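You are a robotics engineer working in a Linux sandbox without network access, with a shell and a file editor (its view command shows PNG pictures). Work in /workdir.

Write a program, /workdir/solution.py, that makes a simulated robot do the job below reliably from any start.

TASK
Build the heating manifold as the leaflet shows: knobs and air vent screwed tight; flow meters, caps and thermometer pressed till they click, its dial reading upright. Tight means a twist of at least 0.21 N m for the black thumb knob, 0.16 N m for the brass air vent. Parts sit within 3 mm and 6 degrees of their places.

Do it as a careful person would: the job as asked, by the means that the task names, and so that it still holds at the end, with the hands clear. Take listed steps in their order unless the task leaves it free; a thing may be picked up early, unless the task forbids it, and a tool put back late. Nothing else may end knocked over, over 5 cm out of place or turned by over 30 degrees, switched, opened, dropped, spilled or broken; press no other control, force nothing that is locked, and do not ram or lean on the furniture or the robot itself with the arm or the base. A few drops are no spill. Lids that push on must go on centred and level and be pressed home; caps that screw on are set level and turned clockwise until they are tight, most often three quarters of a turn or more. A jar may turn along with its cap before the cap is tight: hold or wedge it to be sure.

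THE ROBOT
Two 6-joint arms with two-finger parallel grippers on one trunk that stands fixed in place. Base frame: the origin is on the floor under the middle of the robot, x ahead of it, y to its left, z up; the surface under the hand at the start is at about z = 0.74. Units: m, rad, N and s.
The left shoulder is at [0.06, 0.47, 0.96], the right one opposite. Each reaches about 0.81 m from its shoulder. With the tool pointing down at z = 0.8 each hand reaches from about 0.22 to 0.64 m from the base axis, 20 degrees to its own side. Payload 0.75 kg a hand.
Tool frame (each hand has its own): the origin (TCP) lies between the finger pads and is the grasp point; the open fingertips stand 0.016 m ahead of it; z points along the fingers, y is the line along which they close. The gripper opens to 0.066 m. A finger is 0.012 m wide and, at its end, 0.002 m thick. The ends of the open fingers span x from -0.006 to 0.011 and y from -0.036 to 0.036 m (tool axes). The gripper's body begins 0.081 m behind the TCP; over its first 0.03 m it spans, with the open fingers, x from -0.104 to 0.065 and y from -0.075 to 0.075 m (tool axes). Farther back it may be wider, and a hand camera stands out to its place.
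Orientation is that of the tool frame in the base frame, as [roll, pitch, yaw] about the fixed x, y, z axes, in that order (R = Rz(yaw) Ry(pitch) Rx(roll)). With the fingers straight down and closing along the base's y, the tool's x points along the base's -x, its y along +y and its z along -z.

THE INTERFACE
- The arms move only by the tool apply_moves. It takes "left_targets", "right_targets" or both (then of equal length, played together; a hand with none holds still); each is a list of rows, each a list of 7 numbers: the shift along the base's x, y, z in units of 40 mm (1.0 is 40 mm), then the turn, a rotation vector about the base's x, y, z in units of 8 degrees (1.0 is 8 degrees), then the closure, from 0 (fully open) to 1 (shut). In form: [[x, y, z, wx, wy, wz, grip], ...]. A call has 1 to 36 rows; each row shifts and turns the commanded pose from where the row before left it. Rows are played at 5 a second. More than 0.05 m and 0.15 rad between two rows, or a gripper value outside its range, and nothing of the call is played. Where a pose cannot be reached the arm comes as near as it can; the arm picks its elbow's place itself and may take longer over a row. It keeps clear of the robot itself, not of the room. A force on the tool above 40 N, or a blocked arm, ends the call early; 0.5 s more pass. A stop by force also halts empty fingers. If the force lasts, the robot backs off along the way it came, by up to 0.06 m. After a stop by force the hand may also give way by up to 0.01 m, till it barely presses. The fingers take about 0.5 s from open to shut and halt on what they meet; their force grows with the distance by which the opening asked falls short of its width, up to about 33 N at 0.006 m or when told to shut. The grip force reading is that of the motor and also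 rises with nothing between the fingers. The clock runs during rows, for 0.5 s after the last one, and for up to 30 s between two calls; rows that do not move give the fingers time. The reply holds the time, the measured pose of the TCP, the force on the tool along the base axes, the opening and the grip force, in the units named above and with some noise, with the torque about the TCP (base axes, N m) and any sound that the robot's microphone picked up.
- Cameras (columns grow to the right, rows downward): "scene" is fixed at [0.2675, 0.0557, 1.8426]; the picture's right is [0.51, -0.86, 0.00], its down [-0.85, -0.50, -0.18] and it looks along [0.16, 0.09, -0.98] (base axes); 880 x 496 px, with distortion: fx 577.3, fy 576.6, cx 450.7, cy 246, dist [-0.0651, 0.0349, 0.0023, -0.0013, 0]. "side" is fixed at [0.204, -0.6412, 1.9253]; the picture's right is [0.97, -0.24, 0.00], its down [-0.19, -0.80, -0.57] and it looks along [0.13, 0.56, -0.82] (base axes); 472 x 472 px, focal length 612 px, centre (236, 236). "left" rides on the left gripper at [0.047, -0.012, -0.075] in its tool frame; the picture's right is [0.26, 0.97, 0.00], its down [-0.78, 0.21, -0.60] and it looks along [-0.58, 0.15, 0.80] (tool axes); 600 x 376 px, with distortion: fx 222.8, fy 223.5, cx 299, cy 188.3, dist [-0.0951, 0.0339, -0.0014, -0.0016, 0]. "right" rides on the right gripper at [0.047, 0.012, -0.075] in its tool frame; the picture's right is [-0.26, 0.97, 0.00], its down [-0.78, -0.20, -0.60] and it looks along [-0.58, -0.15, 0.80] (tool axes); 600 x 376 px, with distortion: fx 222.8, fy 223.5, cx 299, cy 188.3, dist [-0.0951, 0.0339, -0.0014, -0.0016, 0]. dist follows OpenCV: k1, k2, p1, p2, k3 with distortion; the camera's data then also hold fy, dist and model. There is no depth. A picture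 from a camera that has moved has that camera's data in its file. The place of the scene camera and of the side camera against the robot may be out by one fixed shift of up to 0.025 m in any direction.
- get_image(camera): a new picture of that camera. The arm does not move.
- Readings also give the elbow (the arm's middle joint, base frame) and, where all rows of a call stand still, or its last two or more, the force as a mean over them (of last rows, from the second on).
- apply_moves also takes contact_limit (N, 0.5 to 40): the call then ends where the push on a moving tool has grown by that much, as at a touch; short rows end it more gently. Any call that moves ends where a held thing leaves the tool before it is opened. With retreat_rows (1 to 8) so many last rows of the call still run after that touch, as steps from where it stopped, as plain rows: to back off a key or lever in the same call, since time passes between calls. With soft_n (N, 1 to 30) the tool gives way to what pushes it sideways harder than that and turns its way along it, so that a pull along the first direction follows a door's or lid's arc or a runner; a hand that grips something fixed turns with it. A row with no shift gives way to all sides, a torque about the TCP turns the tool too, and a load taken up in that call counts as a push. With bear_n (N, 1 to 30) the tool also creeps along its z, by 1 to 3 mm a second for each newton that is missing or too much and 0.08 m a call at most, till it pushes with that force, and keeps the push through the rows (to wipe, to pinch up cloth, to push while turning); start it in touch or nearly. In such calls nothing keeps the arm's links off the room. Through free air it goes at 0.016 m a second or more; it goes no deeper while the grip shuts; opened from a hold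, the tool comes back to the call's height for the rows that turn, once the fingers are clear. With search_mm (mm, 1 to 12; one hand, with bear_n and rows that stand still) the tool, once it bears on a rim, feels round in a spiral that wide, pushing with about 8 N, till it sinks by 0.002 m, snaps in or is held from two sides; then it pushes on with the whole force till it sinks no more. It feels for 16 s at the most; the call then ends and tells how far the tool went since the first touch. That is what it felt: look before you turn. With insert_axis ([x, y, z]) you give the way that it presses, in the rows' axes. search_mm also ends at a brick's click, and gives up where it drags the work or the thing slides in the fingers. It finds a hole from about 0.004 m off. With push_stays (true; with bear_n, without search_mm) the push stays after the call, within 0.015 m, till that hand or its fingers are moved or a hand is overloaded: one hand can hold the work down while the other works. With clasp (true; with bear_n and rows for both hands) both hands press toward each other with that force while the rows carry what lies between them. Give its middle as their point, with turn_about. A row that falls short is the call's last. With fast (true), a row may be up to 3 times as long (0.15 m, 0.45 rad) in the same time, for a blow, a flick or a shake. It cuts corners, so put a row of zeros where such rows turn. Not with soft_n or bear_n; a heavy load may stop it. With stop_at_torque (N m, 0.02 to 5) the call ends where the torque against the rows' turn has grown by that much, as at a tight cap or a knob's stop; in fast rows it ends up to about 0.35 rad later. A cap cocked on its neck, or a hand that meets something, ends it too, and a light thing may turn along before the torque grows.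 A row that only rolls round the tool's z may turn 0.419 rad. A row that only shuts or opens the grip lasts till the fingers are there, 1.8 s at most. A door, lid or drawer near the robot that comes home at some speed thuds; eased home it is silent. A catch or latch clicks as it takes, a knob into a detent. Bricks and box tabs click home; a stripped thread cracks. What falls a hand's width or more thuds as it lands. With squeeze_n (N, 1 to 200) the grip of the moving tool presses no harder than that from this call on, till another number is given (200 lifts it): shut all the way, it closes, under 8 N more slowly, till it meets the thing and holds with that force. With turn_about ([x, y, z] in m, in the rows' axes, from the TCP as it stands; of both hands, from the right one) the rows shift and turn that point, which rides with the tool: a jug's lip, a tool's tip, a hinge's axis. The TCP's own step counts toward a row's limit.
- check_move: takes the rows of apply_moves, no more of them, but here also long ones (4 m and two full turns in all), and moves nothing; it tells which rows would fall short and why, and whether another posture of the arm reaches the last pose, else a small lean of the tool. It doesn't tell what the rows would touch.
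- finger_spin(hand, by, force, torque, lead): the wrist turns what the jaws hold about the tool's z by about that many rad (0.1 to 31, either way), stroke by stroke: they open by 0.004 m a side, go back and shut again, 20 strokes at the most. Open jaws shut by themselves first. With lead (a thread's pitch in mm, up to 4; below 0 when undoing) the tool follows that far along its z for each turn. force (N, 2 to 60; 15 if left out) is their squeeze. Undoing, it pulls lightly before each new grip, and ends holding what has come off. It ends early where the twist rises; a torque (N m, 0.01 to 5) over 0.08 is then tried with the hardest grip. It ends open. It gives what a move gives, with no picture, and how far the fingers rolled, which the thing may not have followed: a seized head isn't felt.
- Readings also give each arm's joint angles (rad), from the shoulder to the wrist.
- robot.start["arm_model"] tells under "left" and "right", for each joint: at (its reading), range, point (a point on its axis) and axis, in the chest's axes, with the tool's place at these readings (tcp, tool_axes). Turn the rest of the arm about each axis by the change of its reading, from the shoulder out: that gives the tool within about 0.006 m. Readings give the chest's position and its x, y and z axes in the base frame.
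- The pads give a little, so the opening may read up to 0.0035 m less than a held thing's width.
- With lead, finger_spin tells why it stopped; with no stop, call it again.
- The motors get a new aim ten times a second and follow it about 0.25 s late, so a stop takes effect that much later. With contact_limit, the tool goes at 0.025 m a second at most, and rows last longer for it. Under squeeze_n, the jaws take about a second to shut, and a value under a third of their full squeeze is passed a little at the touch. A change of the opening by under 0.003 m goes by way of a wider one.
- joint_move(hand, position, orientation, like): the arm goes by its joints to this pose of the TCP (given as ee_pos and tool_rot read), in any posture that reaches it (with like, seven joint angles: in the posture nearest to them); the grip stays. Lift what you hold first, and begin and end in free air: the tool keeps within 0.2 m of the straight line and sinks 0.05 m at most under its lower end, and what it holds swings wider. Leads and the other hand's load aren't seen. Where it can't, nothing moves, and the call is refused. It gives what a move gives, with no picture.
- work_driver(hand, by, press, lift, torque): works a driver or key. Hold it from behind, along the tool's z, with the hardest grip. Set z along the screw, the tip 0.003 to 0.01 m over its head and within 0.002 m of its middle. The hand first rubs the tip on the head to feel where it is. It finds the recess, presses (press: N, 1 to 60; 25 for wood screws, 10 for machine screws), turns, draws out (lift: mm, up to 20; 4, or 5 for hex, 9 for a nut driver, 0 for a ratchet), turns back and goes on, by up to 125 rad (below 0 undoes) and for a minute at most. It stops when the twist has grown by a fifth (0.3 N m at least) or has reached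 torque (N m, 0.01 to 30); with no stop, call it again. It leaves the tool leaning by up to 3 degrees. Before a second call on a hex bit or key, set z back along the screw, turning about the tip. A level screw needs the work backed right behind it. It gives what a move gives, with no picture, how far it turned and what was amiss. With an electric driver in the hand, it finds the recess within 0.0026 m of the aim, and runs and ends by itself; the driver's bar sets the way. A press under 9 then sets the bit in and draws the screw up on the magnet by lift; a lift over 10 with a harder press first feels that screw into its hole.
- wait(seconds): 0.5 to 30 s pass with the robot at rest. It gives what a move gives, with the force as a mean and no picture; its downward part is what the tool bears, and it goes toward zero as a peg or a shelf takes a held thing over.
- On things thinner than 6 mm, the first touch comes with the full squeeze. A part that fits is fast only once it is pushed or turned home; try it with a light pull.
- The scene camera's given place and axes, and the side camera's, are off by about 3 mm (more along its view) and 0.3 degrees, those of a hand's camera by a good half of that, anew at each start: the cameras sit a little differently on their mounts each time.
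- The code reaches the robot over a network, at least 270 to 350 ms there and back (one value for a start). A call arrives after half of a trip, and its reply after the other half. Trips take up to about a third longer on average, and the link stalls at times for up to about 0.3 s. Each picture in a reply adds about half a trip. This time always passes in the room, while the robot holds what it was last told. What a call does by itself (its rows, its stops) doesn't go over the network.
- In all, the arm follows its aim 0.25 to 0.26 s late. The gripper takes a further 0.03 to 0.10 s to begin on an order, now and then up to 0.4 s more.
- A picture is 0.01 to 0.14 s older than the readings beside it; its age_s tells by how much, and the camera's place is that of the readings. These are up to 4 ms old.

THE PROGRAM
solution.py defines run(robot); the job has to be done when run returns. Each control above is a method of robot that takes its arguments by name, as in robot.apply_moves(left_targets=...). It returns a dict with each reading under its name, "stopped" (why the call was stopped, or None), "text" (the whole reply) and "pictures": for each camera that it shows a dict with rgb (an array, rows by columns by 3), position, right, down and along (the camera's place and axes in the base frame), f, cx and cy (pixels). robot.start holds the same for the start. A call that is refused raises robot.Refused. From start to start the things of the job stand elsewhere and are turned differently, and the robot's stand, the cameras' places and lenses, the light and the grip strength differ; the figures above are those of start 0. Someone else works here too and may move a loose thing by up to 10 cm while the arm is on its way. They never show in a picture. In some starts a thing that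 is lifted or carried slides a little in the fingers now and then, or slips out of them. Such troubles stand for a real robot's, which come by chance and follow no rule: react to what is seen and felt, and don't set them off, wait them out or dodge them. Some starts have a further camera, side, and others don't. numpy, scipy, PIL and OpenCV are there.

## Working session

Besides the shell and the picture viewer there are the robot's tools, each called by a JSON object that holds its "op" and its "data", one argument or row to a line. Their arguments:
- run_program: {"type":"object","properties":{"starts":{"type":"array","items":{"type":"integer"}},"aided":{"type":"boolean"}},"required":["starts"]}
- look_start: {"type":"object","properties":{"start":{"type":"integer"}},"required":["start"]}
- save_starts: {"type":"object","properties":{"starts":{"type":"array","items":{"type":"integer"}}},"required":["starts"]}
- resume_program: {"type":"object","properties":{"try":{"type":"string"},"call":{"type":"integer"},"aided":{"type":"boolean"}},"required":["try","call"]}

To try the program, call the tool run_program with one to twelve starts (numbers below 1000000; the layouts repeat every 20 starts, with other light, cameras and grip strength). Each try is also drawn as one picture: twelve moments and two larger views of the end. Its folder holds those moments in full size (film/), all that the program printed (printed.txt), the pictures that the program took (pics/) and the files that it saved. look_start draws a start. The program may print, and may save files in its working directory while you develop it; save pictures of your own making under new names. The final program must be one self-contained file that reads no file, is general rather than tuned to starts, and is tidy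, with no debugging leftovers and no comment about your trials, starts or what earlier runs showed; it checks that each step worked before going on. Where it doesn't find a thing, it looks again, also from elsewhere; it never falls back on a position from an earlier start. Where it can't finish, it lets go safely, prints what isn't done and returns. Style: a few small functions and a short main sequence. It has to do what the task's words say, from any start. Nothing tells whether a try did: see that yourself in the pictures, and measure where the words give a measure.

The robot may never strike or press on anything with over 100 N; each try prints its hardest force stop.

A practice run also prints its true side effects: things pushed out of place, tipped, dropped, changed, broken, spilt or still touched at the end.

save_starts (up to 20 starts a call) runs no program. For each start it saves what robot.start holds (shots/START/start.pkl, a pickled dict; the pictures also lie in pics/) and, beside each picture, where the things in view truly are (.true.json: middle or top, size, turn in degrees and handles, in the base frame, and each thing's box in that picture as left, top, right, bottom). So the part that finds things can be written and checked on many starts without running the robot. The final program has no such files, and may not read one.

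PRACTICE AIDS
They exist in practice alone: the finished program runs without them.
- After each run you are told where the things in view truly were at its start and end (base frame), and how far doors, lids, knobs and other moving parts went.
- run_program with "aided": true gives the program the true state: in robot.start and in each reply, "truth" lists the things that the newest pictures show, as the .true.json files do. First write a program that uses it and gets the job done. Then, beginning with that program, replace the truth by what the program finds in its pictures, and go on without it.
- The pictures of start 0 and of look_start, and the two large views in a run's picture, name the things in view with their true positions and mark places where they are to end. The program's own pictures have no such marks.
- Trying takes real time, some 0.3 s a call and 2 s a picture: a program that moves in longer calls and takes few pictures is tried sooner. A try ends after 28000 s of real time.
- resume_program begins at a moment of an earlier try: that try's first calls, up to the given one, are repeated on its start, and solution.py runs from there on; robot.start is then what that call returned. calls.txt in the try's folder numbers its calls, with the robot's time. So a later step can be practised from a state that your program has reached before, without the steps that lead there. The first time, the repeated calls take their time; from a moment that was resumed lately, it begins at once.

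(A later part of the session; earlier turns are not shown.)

```bash
cd /workdir && cat src/g_skills.py
```

```text
# ---------------------------------------------------------------- the bench and the way over it

# Where each hand looks from to see the whole bench: x, y (mm), heading, tilt. The first two show the plate.
TOURS = {
    "right": [(380, -50, 50, 15), (440, -90, 85, 15), (570, -150, 0, 20), (450, -350, 90, 20), (410, -250, 120, -10),
              (250, -250, 90, -10), (210, -100, 0, -10)],
    "left": [(380, 220, -40, 15), (470, 230, -90, 20), (530, 100, -30, 20), (530, 350, 30, -10), (490, 400, 60, -10),
             (530, 400, 30, 5), (290, 350, -30, -10), (250, 350, 0, 5), (210, 250, 0, 5)],
}
TOUR_HEIGHT, PLATFORM_EDGE, PLATFORM_HEIGHT = 910, 0.18, 0.094
OPEN_AIR = Ground(np.full(GRID.shape[:2], 0.125, np.float32))


def within_reach(arm, tool):
    while arm.joints_for(tool)[2] < 0.5:
        tool = nudged(tool, np.r_[0.005 * unit(arm.shoulder - apply(tool, (0, 0, -WRIST_TO_TOOL))), 0, 0, 0])
    return tool


def travel(arm, goal, ground, load=()):
    """Rises, swings over at the lowest height that clears everything, and comes down on the goal."""
    start, routes = arm.tool, []
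    points = np.vstack([hand_points(20, round(arm.opening)), hand_points(20, round(arm.gap)), *load])
    for rise in np.arange(0.025, 0.2, 0.02):
        up, over = (within_reach(arm, raised(tool, max(goal[2, 3] + rise - tool[2, 3], 0))) for tool in (start, goal))
        middle = swing(arm.joints_for(up), arm.joints_for(over))
        sagged = pose((0, 0, -0.02)) @ arm.tool_at(middle)
        routes.append((min(ground.crowding(sagged, points).max(), 9), up, middle, over))
    _, up, middle, over = min(routes[::-1 if routes[-1][0] == 9 else 1], key=lambda route: route[0])
    arm.follow(np.r_[arm.joints_for(straight(start, up)), middle[:1], middle, middle[-1:], arm.joints_for(straight(over, goal))])
    if np.linalg.norm(arm.tool[:3, 3] - goal[:3, 3]) > 0.06:
        raise Trouble(f"the {arm.name} hand fell short")


def park(arm):
    """Takes the arm out of the other's way and out of the scene camera's sight."""
    goal = grasp((10, -arm.side * 230, 1000), arm.side * 101, 0)
    if np.linalg.norm(arm.tool[:3, 3] - goal[:3, 3]) > 0.08:
        travel(arm, goal, OPEN_AIR)


class Bench:
    """What stands where, in the frame of the scene camera."""

    def __init__(self, robot):
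        self.robot, self.arms = robot, [Arm(robot, name) for name in TOURS]
        self.plate, self.fixed, self.loose, self.camera_lift = None, [], [], 0.0
        self.visits, self.glimpses = [], []

    def thing(self, kind):
        return next((thing for thing in self.fixed if thing.kind == kind), None)

    def goal(self, step):
        base = self.thing(step.base)
        place = base.place if base else self.goal(next(other for other in STEPS if other.kind == step.base))
        return place @ pose(np.array(step.seat) * MM)

    def count_in(self, thing, step, offset=(0,) * 6):
        """Takes the part as mounted."""
        thing.place, thing.base = nudged(self.goal(step), offset), self.thing(step.base)
        self.loose.remove(thing)
        self.fixed.append(thing)

    def ground(self, without=(), covered_by=None):
        """The heights of all things but these; what a part will cover once it is in place does not count."""
        heights = np.max([self.scenery] + [thing.heights for thing in self.fixed + self.loose if thing not in without], axis=0)
        if covered_by:
            heights = np.where(covered_by.heights > 0, np.minimum(heights, covered_by.place[2, 3] - BENCH), heights)
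        return Ground(np.float32(heights))

    def assembly(self, base):
        """One model of the base and all that is mounted on it."""
        parts = [thing for thing in self.fixed if thing is base or thing.base is base]
        return Model([(colour, *(apply(inverse(base.place) @ thing.place, ring * MM) / MM for ring in rings))
                      for thing in parts for colour, *rings in thing.model.solids], 3)

    def in_view(self, view, base=None, *but):
        """The view, aware of the mounted things that may hide something."""
        view.occluders += [(thing.model, thing.place) for thing in self.fixed
                           if thing.base and thing.base is not base and thing not in (base, *but)]
        return view

    def overview(self):
        """A picture from above with both arms out of the way. The first one also places the plate."""
        for arm in self.arms:
            park(arm)
        picture = self.robot.get_image(camera="scene")["pictures"]["scene"]
        if not self.plate:
            view, model = View(picture, camera_of(picture)), MODELS["plate"]
            guesses = itertools.islice(proposals([view], "plate", RESTS["plate"][0], False), 6)
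            fit = max((Fit(view, model, guess.place @ turn, spread(5, 12, 0.3, 2)) for guess in guesses for turn in turns((0, 180))),
                      key=lambda fit: fit.score - 0.1 * (fit.place[0, 0] < 0), default=None)
            if not fit or fit.score < 0.35:
                raise Trouble("no base plate in sight")
            self.camera_lift = BENCH - fit.place[2, 3]
            self.plate = Thing("plate", pose((*fit.place[:2, 3], BENCH), (0, 0, yaw_of(fit.place))))
            self.fixed.append(self.plate)
            self.foreign, self.scenery = surroundings(View(picture, raised(view.camera, self.camera_lift)), self.plate)
        return View(picture, raised(camera_of(picture), self.camera_lift))

    def tour(self, arm):
        """Pictures of the whole bench from one hand; those that show the plate calibrate the arm."""
        shots, model, place = [], self.assembly(self.plate), self.plate.place
        arm.gap = FULL_OPENING
        for x, y, heading, tilt in TOURS[arm.name]:
            travel(arm, grasp((x, y, TOUR_HEIGHT), heading, tilt), OPEN_AIR)
            picture = arm.look().picture
            arm.find_fingers(picture)
            shots.append((picture, arm.joints))
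            fit = Fit(self.in_view(arm.view(*shots[-1]), self.plate), model, place, arm.vagueness(arm.joints, place[:3, 3]))
            if fit.score > 0.4 and fit.share > 0.25:
                arm.learn(arm.joints, place, fit)
        park(arm)
        return [arm.view(*shot) for shot in shots]

    def survey(self, index):
        """Finds the parts of this step and of the later ones."""
        views = [self.overview()] + [view for arm in self.arms for view in self.tour(arm)] + self.glimpses
        platform = GRID[:, 0, 0] < PLATFORM_EDGE + np.mean([arm.errors[12] for arm in self.arms])
        self.scenery[platform], self.foreign[platform] = PLATFORM_HEIGHT, True
        wanted = [step.kind for step in STEPS[index:]] + ["rack"] * (not self.thing("rack"))
        found = find([self.in_view(view) for view in views], wanted, self.fixed, self.foreign, self.loose)
        self.fixed += [thing for thing in found if thing.kind == "rack"]
        self.loose, self.glimpses = [thing for thing in found if thing.kind != "rack"], []


# ---------------------------------------------------------------- looking closely

def sight(bench, arm, thing, place, across):
    """Where the hand's camera sees a loose part that should be near this place."""
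    view = bench.in_view(arm.look())
    doubt = Thing(thing.kind, place).doubt(across / 2) + spread(across, across / 2, 0.3, 0.3 * (thing.kind not in ROUND))
    shifts = (0, 0.042, -0.042) if thing.kind in BARS else (0,)
    fits = [Fit(view, thing.model, place @ pose((0, shift, 0)), doubt) for shift in shifts]
    if fits[0].score < max(0.3, *(fit.score - 0.02 for fit in fits)):
        bench.glimpses.append(view)
        raise Trouble(f"the {thing.kind} is not where it was")
    return fits[0].place


def check_hold(arm):
    """Learns from a picture how the part sits in the hand; returns the view."""
    view, thing, tool = arm.look(), arm.move.thing, arm.tool
    carry = lever(tool[:3, :3] @ (arm.held[:3, 3] - PAD)) @ np.kron(np.eye(2), tool[:3, :3])
    doubt = carry @ np.diag(np.square([2 * MM, 0.7 * MM, 2 * MM, 2 * DEG, 4 * DEG, 2 * DEG])) @ carry.T
    near, far = (Fit(view, thing.model, tool @ arm.held, doubt * scale) for scale in (1, 9))
    fit = far if far.score > near.score + 0.08 else near
    if fit.score < 0.25:
        raise Trouble(f"the {thing.kind} does not sit well in the hand")
    arm.held = inverse(tool) @ fit.place @ (dial_turn(view, fit.place) if thing.kind == "thermometer" and arm.move.direct else np.eye(4))
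    view.occluders.append((thing.model, fit.place))
    return view


def site_in(view, bench, arm, step):
    """Where this view shows the place of the step's part, or None if it does not show it well."""
    base = bench.thing(step.base)
    doubt = arm.vagueness(arm.joints, base.place[:3, 3]) + spread(1.2, 1.8, 0.3, 0.2)
    fit = Fit(bench.in_view(view, base), bench.assembly(base), base.place, doubt)
    miss = difference(fit.place, base.place)
    if fit.score > 0.3 and miss @ np.linalg.solve(doubt, miss) < 25:
        return fit.place @ pose(np.array(step.seat) * MM)


def check_seat(bench, arm, thing, step):
    """Makes sure that the part sits in its place, if need be from farther off, and counts it as mounted."""
    goal, (across, lean, yaw) = bench.goal(step), (0.7, 2, 0) if thing.kind in ROUND else (2, 1, 1.5)
    for _ in range(3):
        view = arm.look()
        view.occluders.append((thing.model, goal))
        seen = site_in(view, bench, arm, step)
        seen = goal if seen is None else seen
        fit = Fit(bench.in_view(arm.view(view.picture, arm.joints)), thing.model, raised(seen, 2 * MM), spread(across, 4, lean, yaw))
        miss = difference(fit.place, seen)
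        if fit.score > 0.3 and abs(miss[2]) < 3.5 * MM and np.hypot(*miss[:2]) < 4 * MM and np.linalg.norm(miss[3:]) < 7 * DEG:
            return bench.count_in(thing, step, miss * ON_THE_LEVEL * (thing.kind not in ROUND))
        arm.slide(within_reach(arm, raised(arm.tool, 0.02)), still=2)
    raise Trouble(f"the {thing.kind} does not sit in its place")


# ---------------------------------------------------------------- handling

def roomy_gap(ground, tool, width):
    """How wide the fingers may open at this pose."""
    wide = min(width + 24, FULL_OPENING)
    return wide if ground.crowding(tool[None], hand_points(width, wide))[0] < 1 else width + GAP


def approach(bench, arm, thing, grip, gap):
    """Brings the open fingers round the part; returns the part's pose as this hand sees it."""
    for other in bench.arms:
        if other is not arm:
            park(other)
    arm.gap = gap
    travel(arm, raised(thing.place @ grip, 0.055), bench.ground())
    place = sight(bench, arm, thing, thing.place, 4)
    for height in (0.038, 0.012):
        arm.creep(raised(place @ grip, height), PAD)
    place = sight(bench, arm, thing, place, 1.5)
    arm.settle(place @ grip, PAD, across=0.9)
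    return place


def shut(arm, kind, width):
    arm.set_fingers(0, squeeze_n=12 if kind == "bridge" else 200)
    if abs(arm.opening - width) > 4.5:
        raise Trouble(f"the fingers missed the {kind}")


def pick(bench, move):
    """Lifts the part."""
    arm, thing = move.arm, move.thing
    place = approach(bench, arm, thing, move.grip, roomy_gap(bench.ground([thing]), thing.place @ move.grip, move.width))
    shut(arm, thing.kind, move.width)
    arm.move, arm.held, arm.payload = move, inverse(arm.tool) @ place, BAR_WEIGHT * (thing.kind in BARS)
    arm.slide(within_reach(arm, raised(arm.tool, 0.05)), 0.012, still=2)
    if not arm.holds:
        raise Trouble(f"the {thing.kind} slipped")
    check_hold(arm)


def let_go(arm, gap):
    """Opens the fingers and draws them up and away."""
    arm.set_fingers(gap, squeeze_n=200)
    arm.move, arm.payload = None, 0.0
    arm.slide(within_reach(arm, raised(arm.tool, 0.045)), 0.012)


def carry(bench, arm, place):
    """Takes the part over the place; a heavy one a little short of it, because the arm mends a miss best outwards."""
    thing, short = arm.move.thing, 1.7 * MM * arm.payload * unit(arm.shoulder - place[:3, 3]) * (1, 1, 0)
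    travel(arm, pose(short) @ place @ inverse(arm.held), bench.ground([thing]), [apply(arm.held, thing.model.points[::5])])


def lower(arm, place, height):
    """Lowers the part to so many millimetres above the place; tells how high above it the part then is."""
    arm.creep(raised(place, height * MM) @ inverse(arm.held), arm.held[:3, 3], 0.005, still=2)
    return difference(arm.tool @ arm.held, place)[2] / MM


def touch_down(arm, place, heights):
    """Lowers the part through these heights above the place till something bears it."""
    for height in heights:
        lower(arm, place, height)
        if arm.push > TOUCH:
            return arm.ease()


def lay_flat(arm, thing):
    """Lowers a bridge that stands slanted on its end onto its feet; it turns between the pads while the hand rights itself."""
    tool, foot = arm.tool, pose(min(apply(thing.place, thing.model.corners), key=lambda corner: corner[2]))
    fall = unit(np.cross(thing.place[:3, 2], (0, 0, 1))) * np.arccos(thing.place[2, 2])
    righting, pads = np.cross((0, 0, 1), tool[:3, 2]), apply(tool, PAD)

    def tipped(share):
        return foot @ pose(turn=share * fall) @ inverse(foot)
    tools = [pose(apply(tipped(0.9 * share), pads), 0.7 * share ** 2 * righting) @ pose(-pads) @ tool for share in eased(12)]
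    arm.follow(arm.joints_for([raised(tool, -5 * MM) for tool in [tool, *tools]]), still=2)
    thing.place = tipped(1) @ thing.place


def set_down(bench, arm, place):
    """Puts the part on the bench."""
    thing, width = arm.move.thing, arm.move.width
    carry(bench, arm, raised(place, 0.035))
    with contextlib.suppress(Trouble):
        check_hold(arm)
    arm.settle(raised(place, 0.012) @ inverse(arm.held), arm.held[:3, 3], across=2)
    touch_down(arm, place, range(4, -16, -3))
    thing.place = nudged(place, difference(arm.tool @ arm.held, place) * ON_THE_LEVEL)
    if thing.kind == "bridge" and abs(thing.place[2, 2]) < 0.5 and abs(arm.held[1, 1]) > 0.9:
        lay_flat(arm, thing)
    arm.set_fingers(width + 3)
    let_go(arm, roomy_gap(bench.ground([thing]), arm.tool, width))
    bench.visits.append(place)
    if thing.upright:
        thing.place = nudged(thing.place, difference(sight(bench, arm, thing, thing.place, 2.5), thing.place) * ON_THE_LEVEL)


def put_down_here(arm):
    """Lowers the part onto whatever lies below it."""
    thing = arm.move.thing
    thing.place = arm.tool @ arm.held
    touch_down(arm, thing.place, range(-6, -200, -6))
    thing.place = arm.tool @ arm.held


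def offer(bench, arm, step, turn):
    """Brings the part just over its mate, by pictures that show both; returns its place as this hand sees it."""
    place = bench.goal(step) @ turn
    for height in (22, 13):
        lower(arm, place, step.mouth + height)
        seen = site_in(check_hold(arm), bench, arm, step)
        place = place if seen is None else seen @ turn
    return place


def press(arm):
    """Presses down harder and harder; tells whether it clicked. Each joint is led by what it gives, so the hand keeps its line."""
    start = arm.joints
    last = rest = arm.chain(start)[0]
    with contextlib.suppress(Trouble):
        for force in (8, 14, 20, 26):
            if not arm.clicked:
                aim = arm.chain(start - arm.give(start) * force)[0]
                arm.play_rows([difference(aim, last) / 3] * 3 + [np.zeros(6)] * 2)
                last = aim
        arm.play_rows([difference(rest, last) / 3] * 3)
    return arm.clicked


def insert(bench, arm, step, turn):
    """Lowers the part onto its mate and presses it home if it clicks; failing that, looks again and tries a little to the side."""
    arm.clicked = False
    carry(bench, arm, raised(bench.goal(step) @ turn, (step.mouth + 40) * MM))
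    for shift in [(0, 0), (0, 0), (0, 2), (0, -2), (2, 0), (-2, 0)]:
        place = nudged(offer(bench, arm, step, turn), np.r_[shift, 0, 0, 0, 0] * MM)
        arm.settle(raised(place, (step.mouth + 7) * MM) @ inverse(arm.held), arm.held[:3, 3], upward=3.5)
        lower(arm, place, step.mouth + 2)
        entered = lower(arm, place, step.mouth - 7) < step.mouth - 2.5 and lower(arm, place, step.rest) < step.within
        if (arm.clicked or entered and press(arm)) if step.kind in CLICKING else entered:
            return
        arm.slide(within_reach(arm, raised(arm.tool, 0.05)), 0.012)
    raise Trouble(f"the {step.kind} does not go in")


def swivel(arm, angle, rise=0.0, **options):
    """Turns the hand about the upright through its pads; tells whether the torque stopped it."""
    pads, shares = pose(apply(arm.tool, PAD)), eased(int(abs(angle) / 8) + 1)
    tools = [pads @ pose((0, 0, rise * share), (0, 0, angle * share * DEG)) @ inverse(pads) @ arm.tool for share in shares]
    return arm.follow(arm.joints_for(tools), **options)


def screw(bench, thing):
    """Turns the part clockwise, stroke by stroke, till two strokes running meet the torque; returns the arm."""
    (point, width, *_), stops = HOLDS[thing.kind][0], 0
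    arm, tilt, heading, stroke = best_stroke(bench, thing)
    thing.place, grip = pose(thing.place[:3, 3]), grasp(point, heading, tilt)
    place = approach(bench, arm, thing, grip, width + 14)
    for _ in range(3600 // stroke + 8):
        arm.settle(place @ grip, PAD, across=1.5, upward=3.5, tries=3)
        if abs(arm.miss(place @ grip, PAD)[2]) > 5 * MM:
            continue
        shut(arm, thing.kind, width)
        height = arm.tool[2, 3]
        stopped = swivel(arm, -stroke, -3 * MM, still=2, stop_at_torque=TORQUES[thing.kind])
        turn = (30 - yaw_of(arm.tool @ inverse(grip)) / DEG) % 360 - 30
        stops = stops + 1 if stopped and (not stops or turn < 25) else 0
        if stops == 2:
            swivel(arm, -10, still=2)
            let_go(arm, width + 14)
            return arm
        if arm.tool[2, 3] > height + 3 * MM:
            arm.slide(raised(arm.tool, height - arm.tool[2, 3]), still=2)
        arm.set_fingers(width + 14)
        swivel(arm, turn, (place @ grip)[2, 3] + 3 * MM - arm.tool[2, 3])
        fit = Fit(bench.in_view(arm.look()), thing.model, place, spread(1.5, 1, 0.3, 0))
        if fit.score < 0.3:
            raise Trouble(f"the {thing.kind} is off its thread")
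        place = pose(fit.place[:3, 3])
    raise Trouble(f"the {thing.kind} does not get tight")
```

```bash
cd /workdir && cat src/h_main.py src/e_world.py
```

```text
# ---------------------------------------------------------------- the job

MOVES_PER_TRY, TRIES_PER_STEP = 8, 8


def mount(bench, arm, step, turn):
    """Puts the held part in its place; a click tells that it is home."""
    thing, width = arm.move.thing, arm.move.width
    insert(bench, arm, step, turn)
    arm.move, thing.place = None, raised(bench.goal(step), max(step.rest, 0) * MM) @ turn
    if thing.kind in CLICKING:
        bench.count_in(thing, step)
    let_go(arm, roomy_gap(bench.ground([thing], thing), arm.tool, width))


def bring(bench, index):
    """Moves parts till the step's own is in its place; returns that part and the arm that brought it."""
    for _ in range(MOVES_PER_TRY):
        move = next_move(bench, index)
        pick(bench, move)
        place, turn = move.router.drop_off(move.arm, move.direct)
        if place is move.router.goal:
            mount(bench, move.arm, STEPS[index], turn)
            return move.thing, move.arm
        set_down(bench, move.arm, place @ turn)
        if not move.thing.upright:
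            bench.survey(index)
    raise Trouble("the parts keep getting in the way")


def do_step(bench, index):
    step = STEPS[index]
    if step.kind in TORQUES:
        begun = [thing for thing in bench.loose if thing.kind == step.kind and thing.upright
                 and np.linalg.norm(difference(thing.place, bench.goal(step))[:3] * (2, 2, 1)) < 9 * MM]
        thing = begun[0] if begun else bring(bench, index)[0]
        arm = screw(bench, thing)
    else:
        thing, arm = bring(bench, index)
    if step.kind not in CLICKING:
        check_seat(bench, arm, thing, step)


def free_hands(bench):
    """Stands on the bench what a hand still holds, and takes both hands clear."""
    for arm in bench.arms:
        for _ in range(2):
            with contextlib.suppress(Trouble, bench.robot.Refused):
                if arm.holds:
                    place, turn = arm.move.router.drop_off(arm, direct=False)
                    set_down(bench, arm, place @ turn)
        with contextlib.suppress(Trouble, bench.robot.Refused):
            if arm.holds:
                put_down_here(arm)
        for _ in range(2):
            with contextlib.suppress(Trouble, bench.robot.Refused):
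                if not arm.gap:
                    let_go(arm, min(arm.opening + GAP, FULL_OPENING))
                park(arm)


def see_through(bench, index):
    """Does a step and tells whether it worked. After trouble it looks over the whole bench again and tries anew."""
    bench.visits = []
    for attempt in range(TRIES_PER_STEP):
        try:
            if attempt or not index:
                bench.survey(index)
            do_step(bench, index)
        except (Trouble, bench.robot.Refused) as trouble:
            print(f"Step {index + 1}, {STEPS[index].kind}: {trouble}")
            for arm in bench.arms:
                arm.mishaps.append(arm.tool)
            free_hands(bench)
        if sum(bool(thing.base) for thing in bench.fixed) > index:
            return True
    return False


def run(robot):
    bench = Bench(robot)
    for index in range(len(STEPS)):
        if not see_through(bench, index):
            print("Not done:", ", ".join(step.kind for step in STEPS[index:]))
            return
    free_hands(bench)
    print("The manifold is built.")


# ---------------------------------------------------------------- finding things

# For each kind: the ways it may rest, each with its lean and roll in degrees and the height at which it shows best.
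Rest = collections.namedtuple("Rest", "lean height roll", defaults=(0,))
RESTS = {kind: [Rest(*rest) for rest in rests] for kind, rests in {
    "plate": [(0, 14)], "rack": [(0, 18.5)], "supply bar": [(0, 31)], "return bar": [(0, 31)],
    "bridge": [(0, 15.5), (180, 9), (0, 18, 90)], "knob": [(0, 15), (90, 20), (180, 12)],
    "vent": [(0, 42), (90, 15), (180, 36)], "flow meter": [(0, 48), (0, 24), (95, 12), (55, 25)],
    "insert": [(0, 18), (84, 12), (180, 13)], "cap": [(0, 25), (90, 15), (180, 25)],
    "thermometer": [(0, 33.6), (61, 18), (90, 20), (180, 14)],
}.items()}
BASES, BARS = ("plate", "rack"), ("supply bar", "return bar")
SLENDER = ("vent", "flow meter", "insert", "cap")
ROUND = (*SLENDER, "knob", "thermometer")


def stencils(canvas, reach):
    """For each colour of a painted model, weights that count it inside the model and against it around."""
    inside = (canvas != NOTHING).astype(np.uint8)
    ring = cv2.dilate(inside, None, iterations=reach) - cv2.dilate(inside, None)
    areas = np.bincount(canvas.ravel(), minlength=NOTHING)[:NOTHING]
    for colour in np.flatnonzero(areas):
        share = np.sqrt(areas[colour]) / np.sqrt(areas).sum()
        yield colour, np.float32(share * ((canvas == colour) / areas[colour] - 0.7 * ring / max(ring.sum(), 1)))


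def on_grid(points):
    return (points[..., 1::-1] - GRID[0, 0, ::-1]) / CELL


def dial_turn(view, place):
    """The turn of a thermometer's frame that lays its x axis through the top of the dial.

    Six figures stand round the dial, 60 degrees apart; the needle, at room temperature, tells them apart.
    """
    angles, radii = np.meshgrid(np.arange(360) * DEG, np.arange(4, 12.5, 0.5))
    points = np.dstack([radii * np.cos(angles), radii * np.sin(angles), np.full(radii.shape, 33.6)]) * MM
    logs = cv2.remap(view.logs, np.float32(view.project(apply(place, points))), None, cv2.INTER_LINEAR)
    ink, redness = -logs[4:, :, 0].mean(0), (logs[..., 0] - logs[..., 1]).mean(0)
    tops = np.angle(ink @ np.exp(6j * angles[0])) / 6 + np.arange(6) * 60 * DEG
    needle = np.exp(25 * (np.cos(angles[0] - tops[:, None] - 81 * DEG) - 1))
    return pose(turn=(0, 0, tops[(needle @ redness).argmax()]))


class Thing:
    """Something on the bench: its pose, how surely it was seen there, and what it is mounted on, if it is."""

    def __init__(self, kind, place):
        self.kind, self.place, self.model = kind, place, MODELS[kind]
        self.score, self.base = 0.0, None

    @property
    def middle(self):
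        return apply(self.place, self.model.middle)

    @property
    def upright(self):
        return self.place[2, 2] > np.cos(12 * DEG)

    @property
    def heights(self):
        """How high it reaches over each cell of the grid."""
        canvas = np.zeros(GRID.shape[:2], np.float32)
        for _, corners in self.model.posed(self.place):
            fill(canvas, on_grid(corners), corners[:, 2].max() - BENCH)
        return canvas

    def doubt(self, across):
        """Covariance of its pose: small in height and lean if it stands on the bench."""
        stands, lifted = abs(self.place[2, 2]) > np.cos(12 * DEG), apply(self.place, self.model.feet)[:, 2].min() > BENCH + 3 * MM
        height, lean = (across / 1.5, 2.3 * across) if not stands else (6, 2) if lifted else (0.3, 0.3)
        return wobble(self.place, self.model.middle, across, height, lean, 0 if self.kind in ROUND else 0.7 * across)

    def clashes(self, other):
        def inside(a, b):
            return (b.model.depths(apply(inverse(b.place) @ a.place, a.model.core)) < 0).any()
        return np.linalg.norm(self.middle - other.middle) < 0.3 and (inside(self, other) or inside(other, self))

    def colours_in(self, view, place):
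        """How well the picture's colours agree with the model's."""
        pixels = view.project(apply(place, self.model.corners))
        low, high = np.clip([pixels.min(0) - 7, pixels.max(0) + 8], [(0, 0), (1, 1)], [view.size - 1, view.size]).astype(int)
        canvas = self.model.paint((high - low)[::-1], lambda points: view.project(points) - low, place)
        materials = view.materials[:, low[1]:high[1], low[0]:high[0]]
        agreement = sum((stencil * materials[colour]).sum() for colour, stencil in stencils(canvas, 5)) / 255
        if self.kind in BARS:
            spots = np.array([[(x, end * y, BAR_HEIGHT) for x in range(-10, 11, 2) for end in (1, -1)] for y in (104, 111)])
            logs = cv2.remap(view.logs, np.float32(view.project(apply(place, spots * MM))), None, cv2.INTER_LINEAR)
            redness = np.mean((logs[0] - logs[1]) @ (1, 0, -1))
            agreement += 0.3 * np.tanh(5 * redness) * (1 if self.kind == "supply bar" else -1)
        return agreement

    def examine(self, views, doubt):
        """Fits the model in the views that show it best; each one narrows down the pose for the next."""
        core = apply(self.place, self.model.core[::7])
        worth = np.array([view.sharpness(core).mean() * view.sees(core).mean() ** 2 for view in views])
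        if self.kind in SLENDER:
            sights = unit(np.array([view.camera[:3, 3] for view in views]) - self.middle)
            worth *= 0.1 + ramp(np.linalg.norm(np.cross(sights, self.place[:3, 2]), axis=1), 0.2, 0.55)
        noise, marks, self.score = spread(1.5, 1.5, 0.4, 0.3), [], 0.0
        for index in np.argsort(-worth)[:4]:
            if worth[index] < 0.12 * worth.max() + 1e-3 or marks and max(marks)[0] < 0.16 + 0.08 * len(marks):
                break
            fit = Fit(views[index], self.model, self.place, doubt + noise)
            marks.append((fit.score, self.colours_in(views[index], fit.place), np.sqrt(worth[index])))
            if fit.score > 0.35:
                self.place = nudged(self.place, doubt @ np.linalg.solve(doubt + noise, difference(fit.place, self.place)))
                weight = fit.information @ np.linalg.inv(np.eye(6) + noise @ fit.information)
                doubt = doubt @ np.linalg.inv(np.eye(6) + weight @ doubt)
        if marks:
            marks = np.array(marks)
            edges, colours = np.average(marks[:, :2], 0, marks[:, 2])
            self.score = edges * (0.5 + 0.7 * colours)
        if self.kind == "thermometer" and self.score > 0.3 and self.place[2, 2] > 0.3:
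            view = views[worth.argmax()]
            self.place = self.place @ dial_turn(view, Fit(view, self.model, self.place, noise).place)
        return self


def resting(model, lean, yaw, roll=0):
    """The pose of a model that rests on the plane z = 0 with its middle over the origin."""
    place = pose(turn=(0, 0, yaw)) @ pose(turn=(roll * DEG, lean * DEG, 0))
    place[:3, 3] = -np.r_[apply(place, model.middle)[:2], apply(place, model.feet)[:, 2].min()]
    return place


def layer(views, height, colours):
    """How much each of these colours shows at this height over the bench, as a mean over the views."""
    points, size = level(height), GRID.shape[1::-1]
    totals, weights = {colour: 0 for colour in colours}, 1e-4
    for view in views:
        weight = np.float32(view.sharpness(points.reshape(-1, 3))).reshape(points.shape[:2])
        weight, pixels = cv2.resize(cv2.erode(weight, None), size), cv2.resize(np.float32(view.project(points)), size)
        weights += weight
        for colour in colours:
            totals[colour] += weight * cv2.remap(view.materials[colour], pixels, None, cv2.INTER_LINEAR)
    return {colour: total / weights / 255 for colour, total in totals.items()}


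def surroundings(view, plate):
    """The cells of large pale things that are not of the job, and how high the leaflets and the wall stand."""
    grey = layer([view], 0, [GREY])[GREY]
    pale = cv2.morphologyEx(np.uint8((grey > 0.62) & (plate.heights == 0)), cv2.MORPH_CLOSE, None, iterations=4)
    foreign = cv2.dilate(cv2.erode(pale, None, iterations=20), None, iterations=22) > 0
    leaflets = np.logical_and.accumulate(foreign[::-1])[::-1]
    wall = np.logical_or.accumulate((np.median(grey, axis=0) > 0.2) & (GRID[0, :, 1] > 0.55))
    return foreign | wall, np.float32(2 * CELL * np.cumsum(leaflets, axis=0) + wall)


def proposals(views, kind, rest, unlikely):
    """Things of this kind that may rest on the bench, the likeliest first."""
    model, size = MODELS[kind], np.ptp(MODELS[kind].corners, axis=0).max()
    stride = 2 if size > 0.2 else 1
    colours = {colour: cv2.resize(shown, None, fx=1 / stride, fy=1 / stride, interpolation=cv2.INTER_AREA)
               for colour, shown in layer(views, rest.height, set(model.colour)).items()}
    cells = cv2.resize(GRID, None, fx=1 / stride, fy=1 / stride, interpolation=cv2.INTER_AREA)
    count, half = 1 if kind in ROUND and rest.lean in (0, 180) else int(12 + 240 * size), int(0.6 * size / CELL / stride) + 6
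    places = [resting(model, rest.lean, yaw, rest.roll) for yaw in np.arange(count) * 2 * np.pi / count]
    best, which = np.zeros(cells.shape[:2], np.float32), np.zeros(cells.shape[:2], int)
    for index, place in enumerate(places):
        canvas = model.paint((2 * half + 1,) * 2, lambda points: points[:, 1::-1] / CELL / stride + half, place,
                             rest.height * MM if count == 1 else np.inf)
        score = sum(cv2.filter2D(colours[colour], -1, stencil) for colour, stencil in stencils(canvas, 4 // stride))
        which[score > best], best = index, np.maximum(best, score)
    peaks = np.argwhere((best > 0.12) & (best == cv2.dilate(best, None, iterations=4 // stride)))
    best[np.broadcast_to(unlikely, GRID.shape[:2])[::stride, ::stride]] *= 0.4
    for i, j in peaks[np.argsort(-best[tuple(peaks.T)])]:
        yield Thing(kind, pose((*cells[i, j], BENCH)) @ places[which[i, j]])


def candidates(views, kind, count, known, foreign, propped):
    """The likeliest things of this kind beside the known ones, each examined as resting flat or as propped on something."""
    floor = np.max([thing.heights for thing in known if thing.kind in BASES] + [0 * GRID[..., 0]], axis=0)
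    unlikely = np.any([thing.heights > 0 for thing in known if thing.kind != "rack"] + [foreign], axis=0)
    for rest in RESTS[kind]:
        free = (thing for thing in proposals(views, kind, rest, unlikely)
                if propped or not any(thing.clashes(other) for other in known if other.kind not in BASES))
        for thing in itertools.islice(free, count + (3 if rest.lean or rest.roll or propped else 9)):
            cells = thing.heights > 0
            thing.place = raised(thing.place, 0.6 * np.percentile(floor[cells], 50 if kind in ROUND else 90) + 8 * MM * propped)
            thing.examine(views, wobble(thing.place, thing.model.middle, 4, 8, 11, 3 * (kind not in ROUND)) if propped else thing.doubt(3.5))
            thing.score *= (1 - 0.3 * foreign[cells].mean()) * (1 if thing.upright else 0.93) * (1 - 0.2 * propped)
            yield thing


def find(views, wanted, known, foreign, hints=()):
    """As many of the wanted kinds as the views show, beside the known things; hints tell where to look first."""
    hints, found = [thing.examine(views, thing.doubt(2.5)) for thing in hints], []

    def missing(kind):
        return wanted.count(kind) - sum(thing.kind == kind for thing in found)

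    def admit(things, least):
        for thing in sorted(things, key=lambda thing: -thing.score):
            if thing.score > least and missing(thing.kind) and not any(thing.clashes(other) for other in found if other.kind not in BASES):
                found.append(thing)

    admit(hints, 0.55)
    for stage in (BASES, BARS, ("bridge",), ROUND):
        seen = [hint for hint in hints if hint.kind in stage]
        for propped, least in ((False, 0.42), (True, 0.3)):
            seen += [thing for kind in filter(missing, stage)
                     for thing in candidates(views, kind, missing(kind), known + found, foreign, propped)]
            admit(seen, least)
    return found
```

```bash
cd /workdir && cat src/f_plan.py
```

```text
# ---------------------------------------------------------------- planning

# The leaflet's steps: the part, what it goes on and where (mm), and three heights above that place: where the
# part first meets its mate, where it has surely entered, and where it rests before it is pressed or screwed home.
Step = collections.namedtuple("Step", "kind base seat mouth within rest")
STEPS = [*(Step(kind, "plate", (x, 0, SADDLE_TOP), 12, 3.5, -2) for kind, x in zip(BARS, (SLOT, -SLOT))),
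         *(Step("bridge", "plate", (0, y, 47), 22, 12.5, -1) for y in (SADDLE, -SADDLE)),
         *(Step("knob", "plate", (0, y, 62), 14, 10, 4) for y in (SADDLE, -SADDLE)),
         Step("vent", "supply bar", (0, PORTS[4], 32), 12, 8.5, 3),
         *(Step("flow meter", "supply bar", (0, y, 31), 13, 8, 1) for y in PORTS[3::-1]),
         *(Step("insert", "return bar", (0, y, 31), 13, 9, 3) for y in PORTS[3::-1]),
         *(Step("cap", "return bar", (0, y, 30.5), 30, 18, 1) for y in PORTS[3::-1]),
         Step("thermometer", "return bar", (0, PORTS[4], 31), 13, 8, 1)]
TORQUES = {"knob": 0.28, "vent": 0.22}
CLICKING = ("flow meter", "cap", "thermometer")

# The ways to hold each part: where the pads go (mm), the opening there, the fingers' tilts, how far they
# stay back, their headings and their sideways leans. A makeshift hold only serves to shift or turn a part.
Hold = collections.namedtuple("Hold", "point width tilts back headings leans makeshift", defaults=(0, (0,), (0,), False))
ANY, UPRIGHT = range(0, 360, 10), (-10, 0, 10, 18, 25, 31, 36, 41, 45, 49)
STEEP, ACROSS = (-56, -50, -44, 44, 50, 56, 62), (-115, -90, -65, 65, 90, 115)
FROM_BELOW = (-143, -137, -131, -125, 137, 143, 149, 165, 180)


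def makeshift(tilts, *stations):
    """Holds on a part that has fallen over, each at a height along its axis and with an opening."""
    return [Hold((0, 0, height), width, tilts, back, makeshift=True) for height, width, back in stations]


def endwise(length):
    """The hold from end to end, for a part that has rolled against something."""
    return Hold((0, 0, length / 2), length, (0,), 4, leans=(-90, 90), makeshift=True)


HOLDS = {
    **dict.fromkeys(BARS, [Hold((0, 0, 42), 21, UPRIGHT[:9], headings=range(0, 360, 30))]),
    "bridge": [Hold((0, 0, 13.5), 20, UPRIGHT), Hold((0, 0, 19.5), 20, UPRIGHT[:8:2], makeshift=True),
               *(Hold((x, 0, 13.5), 20, UPRIGHT[1:8:2], makeshift=True) for x in (-38, -22, 22, 38)),
               Hold((0, 0, 15), 20, (0, 18), leans=(-20, -10, 10, 20), makeshift=True), *makeshift(FROM_BELOW, (7.5, 20, 4)),
               Hold((0, 0, 11), 8, (-41, -36, -31, 0, 36, 41, 45, 49), 4, leans=(90,), makeshift=True)],
    "knob": [Hold((0, 0, 16), 29, UPRIGHT), Hold((0, 0, 12), 29, STEEP, 4.5), Hold((0, 0, 20), 29, UPRIGHT, makeshift=True),
             *makeshift(ACROSS, (12, 29, 3)), *makeshift(FROM_BELOW, (9, 29, 4)), endwise(18)],
    "vent": [Hold((0, 0, 48), 29, UPRIGHT), Hold((0, 0, 44), 29, STEEP, 4.5), *makeshift(FROM_BELOW, (32, 29, 4.5)),
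             *makeshift(ACROSS, (33, 29, 3), (33, 28, 11), (14, 18, 3), (6, 10, 4))],
    "flow meter": [Hold((0, 0, 29), 19, UPRIGHT), Hold((0, 0, 46), 15, UPRIGHT), Hold((0, 0, 46), 15, STEEP, 4.5),
                   *makeshift(ACROSS, (22, 19, 4), (42, 15, 5)), endwise(58)],
    "insert": [Hold((0, 0, 25), 18, UPRIGHT), Hold((0, 0, 18), 18, STEEP, 4.5), *makeshift(ACROSS, (17, 18, 4.5)),
               *makeshift(FROM_BELOW, (14, 18, 4)), endwise(27)],
    "cap": [Hold((0, 0, 28), 28, UPRIGHT), Hold((0, 0, 33), 28, UPRIGHT[7:]), Hold((0, 0, 25), 28, STEEP, 4.5),
            *makeshift(ACROSS, (18, 28, 3)), *makeshift(FROM_BELOW, (16, 28, 4.5), (7, 28, 2)), endwise(35)],
    "thermometer": [Hold((0, 0, 29), 35, UPRIGHT, headings=range(0, 360, 15))],
    "fallen thermometer": [*makeshift(UPRIGHT + STEEP + ACROSS, (27, 35, 4)), *makeshift(FROM_BELOW, (24.5, 35, 4), (12, 13, 3))],
}
PAD, GAP = np.array([3.5, 0, 8]) * MM, 10
JOINT_LIMITS = np.array([(-1.5, -1.6, 0.42, -2.4, 0.18, -2.98), (1.7, 1.2, 2.9, 2.4, 2.12, 2.98)])
MARGINS, CROWDING = (0, 1, 2, 5), np.array([np.inf, 4, 1.2, 0.3, 0])

Move = collections.namedtuple("Move", "cost thing router arm grip width direct")


def grasp(point, heading, tilt, back=0, lean=0):
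    """The tool's pose with the pads at a point (mm), or so far back from it, tilted towards the heading."""
    tool = np.eye(4)
    tool[:3, :3] = about(2, heading * DEG) @ about(0, lean * DEG) @ about(1, np.pi - tilt * DEG)
    tool[:3, 3] = np.array(point) * MM - tool[:3, :3] @ (PAD + (0, 0, back * MM))
    return tool


def turns(angles):
    return np.array([pose(turn=(0, 0, angle * DEG)) for angle in angles])


def symmetries(kind):
    return turns((0, 180) if kind == "bridge" else (0,) if kind in (*BARS, "thermometer") else ANY)


@functools.lru_cache(None)
def grips(kind):
    """Tool poses in the part's frame, a row for each way and a column for each symmetry; each row's opening and makeshift."""
    rows = [(symmetries(kind) @ grasp(hold.point, heading, tilt, hold.back, lean), hold.width, hold.makeshift)
            for hold in HOLDS[kind] for heading, tilt, lean in itertools.product(hold.headings, hold.tilts, hold.leans)]
    return tuple(np.array(column) for column in zip(*rows))


@functools.lru_cache(None)
def hand_points(width, opening):
    """Points on the hand as it shuts from the opening to the width; its body is taken a little large."""
    def sheet(half_width, *profile):
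        line = np.vstack([np.linspace(a, b, int(np.hypot(*np.subtract(a, b)) / 12) + 2) for a, b in zip(profile, profile[1:])])
        return [(x, y, z) for x, z in line for y in np.linspace(-half_width, half_width, half_width // 7 + 2)]

    body = (sheet(31, (69, -113), (69, -64), (30, -64)) + sheet(79, (36, -125), (36, -77), (-36, -77), (-36, -125))
            + sheet(36, (-36, -77), (-110, -77), (-110, -164)) + sheet(40, (44, -125), (44, -235)))
    fingers = Model(finger_model(opening, True).solids, 9)
    tips = finger_model(width).corners
    return np.float32(np.vstack([np.array(body) * MM, fingers.points, np.unique(fingers.corners, axis=0), tips[tips[:, 2] > -5 * MM]]))


class Ground:
    """How high things stand over each cell, widened by each of the margins."""

    def __init__(self, heights):
        self.heights = heights
        discs = [cv2.getStructuringElement(cv2.MORPH_ELLIPSE, (2 * cells + 1,) * 2) for cells in MARGINS]
        self.widened = np.dstack([cv2.dilate(heights, disc) for disc in discs]) + np.float32(BENCH)

    def crowding(self, poses, points):
        """For each pose, the cost of how near the points that ride with it come to things; a light touch costs more."""
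        points = apply_each(np.float32(poses), np.float32(points))
        column, row = np.moveaxis(np.clip(on_grid(points) + 0.5, 0, np.array(GRID.shape[1::-1]) - 1).astype(int), -1, 0)
        clearance = (points[..., 2:] - self.widened[row, column]).min(1)
        return np.minimum(CROWDING[(clearance > 2 * MM).sum(1)], 3 + CROWDING[(clearance > -1.5 * MM).sum(1)])


def strain(arm, tools):
    """How awkward each pose is for the arm: infinite where it cannot take it."""
    joints = arm.joints_for(tools)
    _, _, elbow, twist, pitch, roll = np.moveaxis(joints, -1, 0)
    room = np.minimum(joints - JOINT_LIMITS[0], JOINT_LIMITS[1] - joints).min(-1)
    cost = np.interp(elbow, (0.42, 0.6, 0.8, 1.1), (3, 2.5, 1.3, 0)) + np.interp(pitch, (0.2, 0.45), (1.2, 0)) + 0.5 * twist ** 2
    cost += np.interp(room, (0, 0.12), (2.5, 0)) + 0.06 * roll ** 2 + 3 * (1 + tools[..., 2, 2]) + 20 * tools[..., 2, 1] ** 2
    return np.where((room > 0) & (tools[..., 2, 2] < -0.42) & (np.abs(tools[..., 2, 1]) < 0.37), cost, np.inf)


def burden(arm, tools):
    """How hard it is to carry a bar over each pose: that takes a bent elbow and all the shoulder has."""
    joints = arm.joints_for(pose((0, 0, 0.1)) @ tools)
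    load = np.abs(arm.loads(joints, BAR_WEIGHT)[..., 1]) - SHOULDER_STRENGTH
    return np.interp(joints[..., 2], (0.55, 0.75, 0.95), (20, 4, 0)) + np.interp(load, (1, 2, 3.3), (0, 2, 15))


def effort(arm, tools, width, ground, gap=GAP):
    """The cost of bringing the hand straight down to each pose and shutting it there; more where that went wrong before."""
    above = tools.copy()
    above[:, 2, 3] += 0.05
    cost = (strain(arm, tools) + strain(arm, above)) / 2
    for mishap in arm.mishaps:
        alike = (tools[:, :3, :3] * mishap[:3, :3]).sum((1, 2)) - 3
        cost += 2.5 * np.exp(3 * alike - np.sum(np.square((tools[:, :2, 3] - mishap[:2, 3]) / 0.025), axis=1))
    possible = np.isfinite(cost)
    cost[possible] += ground.crowding(tools[possible], hand_points(width, width + gap))
    return cost


class Router:
    """Finds how to move a part to its goal: at once, or by way of a free spot on the bench."""

    def __init__(self, bench, thing, goal, ignoring=()):
        self.bench, self.thing, self.goal = bench, thing, goal
        self.kind = "fallen thermometer" if thing.kind == "thermometer" and not thing.upright else thing.kind
        self.ground = bench.ground([thing, *ignoring], Thing(thing.kind, goal))

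    def effort(self, arm, tools, width):
        return effort(arm, tools, width, self.ground) + (burden(arm, tools) if self.kind in BARS else 0)

    def efforts(self, place):
        """The cost of each grip at this place: by arm, way and symmetry."""
        tools, widths, makeshifts = grips(self.kind)
        costs = np.full((len(self.bench.arms),) + tools.shape[:2], np.inf)
        tools = place @ tools
        for (index, arm), width in itertools.product(enumerate(self.bench.arms), set(widths)):
            some = (widths == width)[:, None] & (tools[..., 2, 2] < -0.42) & (np.abs(tools[..., 2, 1]) < 0.37)
            costs[index, some] = self.effort(arm, tools[some], width)
        costs[:, makeshifts] += np.inf if place is self.goal else 1
        return costs

    def lifts(self, place):
        """Like efforts, but a bar also costs where it is too heavy for the shoulder, most of all if that would have to rise."""
        costs = self.efforts(place)
        for index, arm in enumerate(self.bench.arms if self.kind in BARS else ()):
            here, there = (arm.joints_for(end @ grips(self.kind)[0]) for end in (place, self.goal))
            excess = np.abs(arm.loads(here, BAR_WEIGHT)[..., 1]) - SHOULDER_STRENGTH
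            costs[index] += np.interp(excess, (-1.2, -0.2, 0.5, 3), (0, 1.5, 15, 40)) * np.where(there[..., 1] > here[..., 1], 0.3, 1)
        return costs

    def hindrance(self, direct):
        """The cost of the best grip where the part rests and, if it is to go there, of the best one at its goal."""
        return self.efforts(self.thing.place).min() + (self.efforts(self.goal).min() if direct and self.thing.upright else 0)

    def attitudes(self):
        """How the part may be put down, and at what cost: upright or, if it has fallen over, halfway there or still as it lies."""
        rests = [(0, 0, 2)]
        if not self.thing.upright and self.kind not in BARS:
            lies = min(RESTS[self.thing.kind], key=lambda rest: abs(resting(self.thing.model, rest.lean, 0, rest.roll)[2, 2] - self.thing.place[2, 2]))
            rests += [(88 if self.kind == "bridge" else 100, 0, 6), (lies.lean, lies.roll, 12)]
        for lean, roll, cost in rests:
            for yaw in range(0, 360, 30 if len(symmetries(self.kind)) < 3 or lean % 180 else 360):
                yield resting(self.thing.model, lean, yaw * DEG, roll), cost

    def spots(self):
        """Poses on roomy parts of the bench, each with the cost of that spot."""
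        home = apply(self.bench.plate.place, (-0.16, 0, 0))
        room = cv2.distanceTransform(np.uint8((self.ground.heights == 0) & ~self.bench.foreign), cv2.DIST_L2, 5) * CELL
        centres = level(0)[::2, ::2].reshape(-1, 3)
        centres = centres[centres[:, 0] > home[0] - 0.06]
        for attitude, cost in self.attitudes():
            feet = centres[:, None] + apply(attitude, self.thing.model.points[::5])
            column, row = np.moveaxis(np.clip(on_grid(feet), 0, np.array(room.shape[::-1]) - 1).astype(int), -1, 0)
            clearance = room[row, column].min(1)
            ample = 0.02 if self.kind in BARS else 0.085 if self.kind == "bridge" and abs(attitude[2, 2]) < 0.5 else 0.045
            costs = cost + 60 * np.maximum(ample - clearance, 0)
            costs += np.where(clearance > 8 * MM, 3 * np.linalg.norm(centres - home, axis=1), np.inf)
            for visit in [self.thing.place, *self.bench.visits]:
                alike = np.trace(visit[:3, :3].T @ attitude[:3, :3]) > 2.8 or self.kind in ROUND and abs(visit[2, 2] * attitude[2, 2]) > 0.9
                costs += 3 * alike * (np.linalg.norm(centres - apply(visit, self.thing.model.middle), axis=1) < 0.05)
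            for _ in range(8):
                centre = centres[costs.argmin()]
                if np.isfinite(costs.min()):
                    yield pose(centre) @ attitude, costs.min()
                costs[np.linalg.norm(centres - centre, axis=1) < 0.07] = np.inf

    def best(self, arrival, direct, enough=6.5):
        """The cheapest destination, given a function that tells the costs of the ways to arrive at one."""
        costs, place = arrival(self.goal) if direct else np.array([np.inf]), self.goal
        if costs.min() > enough:
            last = self.efforts(self.goal).min(2)
            routes = [(arrival(spot) + cost, spot) for spot, cost in self.spots()]
            for first, spot in sorted(routes, key=lambda route: route[0].min()):
                if first.min() < costs.min():
                    whole = first + min((self.lifts(spot).min(2) + last).min(), 16)
                    costs, place = (whole, spot) if whole.min() < costs.min() else (costs, place)
        return costs.min(), np.unravel_index(costs.argmin(), costs.shape), place

    def move(self, direct=True):
        """The next move of the part from where it rests."""
        first = self.lifts(self.thing.place)
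        if np.isinf(first.min()):
            return Move(np.inf, self.thing, self, None, None, None, direct)
        cost, way, place = self.best(lambda place: first.min(2) + self.efforts(place).min(2), direct)
        tools, widths, _ = grips(self.kind)
        arm, row = way if np.isfinite(cost) else (0, 0)
        return Move(cost, self.thing, self, self.bench.arms[arm], tools[row, first[arm, row].argmin()], widths[row],
                    place is self.goal)

    def drop_off(self, arm, direct):
        """Where to take the part as it sits in the hand, and how turned."""
        choices, grip = symmetries(self.kind), inverse(arm.held)
        cost, way, place = self.best(lambda place: self.effort(arm, place @ choices @ grip, arm.move.width), direct, 12)
        if np.isinf(cost):
            raise Trouble(f"nowhere to put the {self.thing.kind}")
        return place, choices[way]


def shut_in(bench, index):
    """The loose parts that no hand could take any more once this step is done."""
    step, later = STEPS[index], [step.kind for step in STEPS[index + 1:]]
    for thing in bench.loose:
        if thing.kind in later and np.linalg.norm(thing.middle - bench.goal(step)[:3, 3]) < 0.25:
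            router = Router(bench, thing, bench.goal(step), bench.loose)
            now = router.efforts(thing.place).min()
            router.ground = Ground(np.maximum(router.ground.heights, Thing(step.kind, router.goal).heights))
            if router.efforts(thing.place).min() > max(now + 1, 4.5):
                yield thing


def next_move(bench, index):
    """What to move next for this step: its own part, or one that is in the way or would be shut in."""
    step = STEPS[index]
    goal = raised(bench.goal(step), max(step.rest, 0) * MM)

    def aside(thing):
        its_step = next(later for later in STEPS[index:] if later.kind == thing.kind)
        return Router(bench, thing, bench.goal(its_step)).move(direct=False)

    def hindering(move):
        own = move is moves[0]
        hindrance, ends = move.router.hindrance(own), [move.thing.middle] + [goal[:3, 3]] * own
        near = sorted((thing for thing in bench.loose if thing is not move.thing and hindrance > 5),
                      key=lambda thing: np.linalg.norm(thing.middle - ends, axis=1).min())[:5]

        def helps(things):
            return Router(bench, move.thing, goal, things).hindrance(own) < hindrance - 2.5
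        return [thing for thing in near if helps([thing])] or (near[:2] if np.isinf(hindrance) and helps(near) else [])

    endangered = list(shut_in(bench, index))
    own = [thing for thing in bench.loose if thing.kind == step.kind]
    if not own:
        raise Trouble(f"no {step.kind} in sight")
    moves = [min((Router(bench, thing, goal).move() for thing in [thing for thing in own if thing in endangered] or own),
                 key=lambda move: move.cost)]
    ways = [Thing(step.kind, raised(place, height * MM)) for place in (moves[0].thing.place, goal) for height in range(0, 60, 12)]
    obstacles = [thing for thing in bench.loose if thing in endangered or any(thing.clashes(way) for way in ways)]
    for _ in range(3):
        obstacles = [thing for thing in obstacles + hindering(moves[-1]) if all(thing is not move.thing for move in moves)]
        if not obstacles:
            break
        moves, obstacles = moves + [min(map(aside, obstacles), key=lambda move: move.cost)], []
    moves = [move for move in moves if np.isfinite(move.cost)]
    if not moves:
        raise Trouble(f"no way to take the {step.kind}")
    return moves[-1]


def best_stroke(bench, thing):
    """The arm, the fingers' tilt and heading, and the angle that turn this screw the farthest at one stroke."""
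    (point, width, tilts, *_), options = HOLDS[thing.kind][0], []
    ground, headings = bench.ground([thing]), np.arange(-200, 201, 10)
    for arm, tilt in itertools.product(bench.arms, tilts[1:]):
        tools = np.array([grasp(thing.place[:3, 3] / MM + point, heading, tilt) for heading in headings])
        costs = effort(arm, tools, width, ground, 14)
        for first, last in itertools.combinations(range(len(headings)), 2):
            if 3 <= last - first <= 18:
                options.append((costs[first:last + 1].max() + 30 / (last - first), arm, tilt, headings[last], 10 * (last - first)))
    cost, *stroke = min(options, key=lambda option: option[0])
    if np.isinf(cost):
        raise Trouble(f"no room to turn the {thing.kind}")
    return stroke
```

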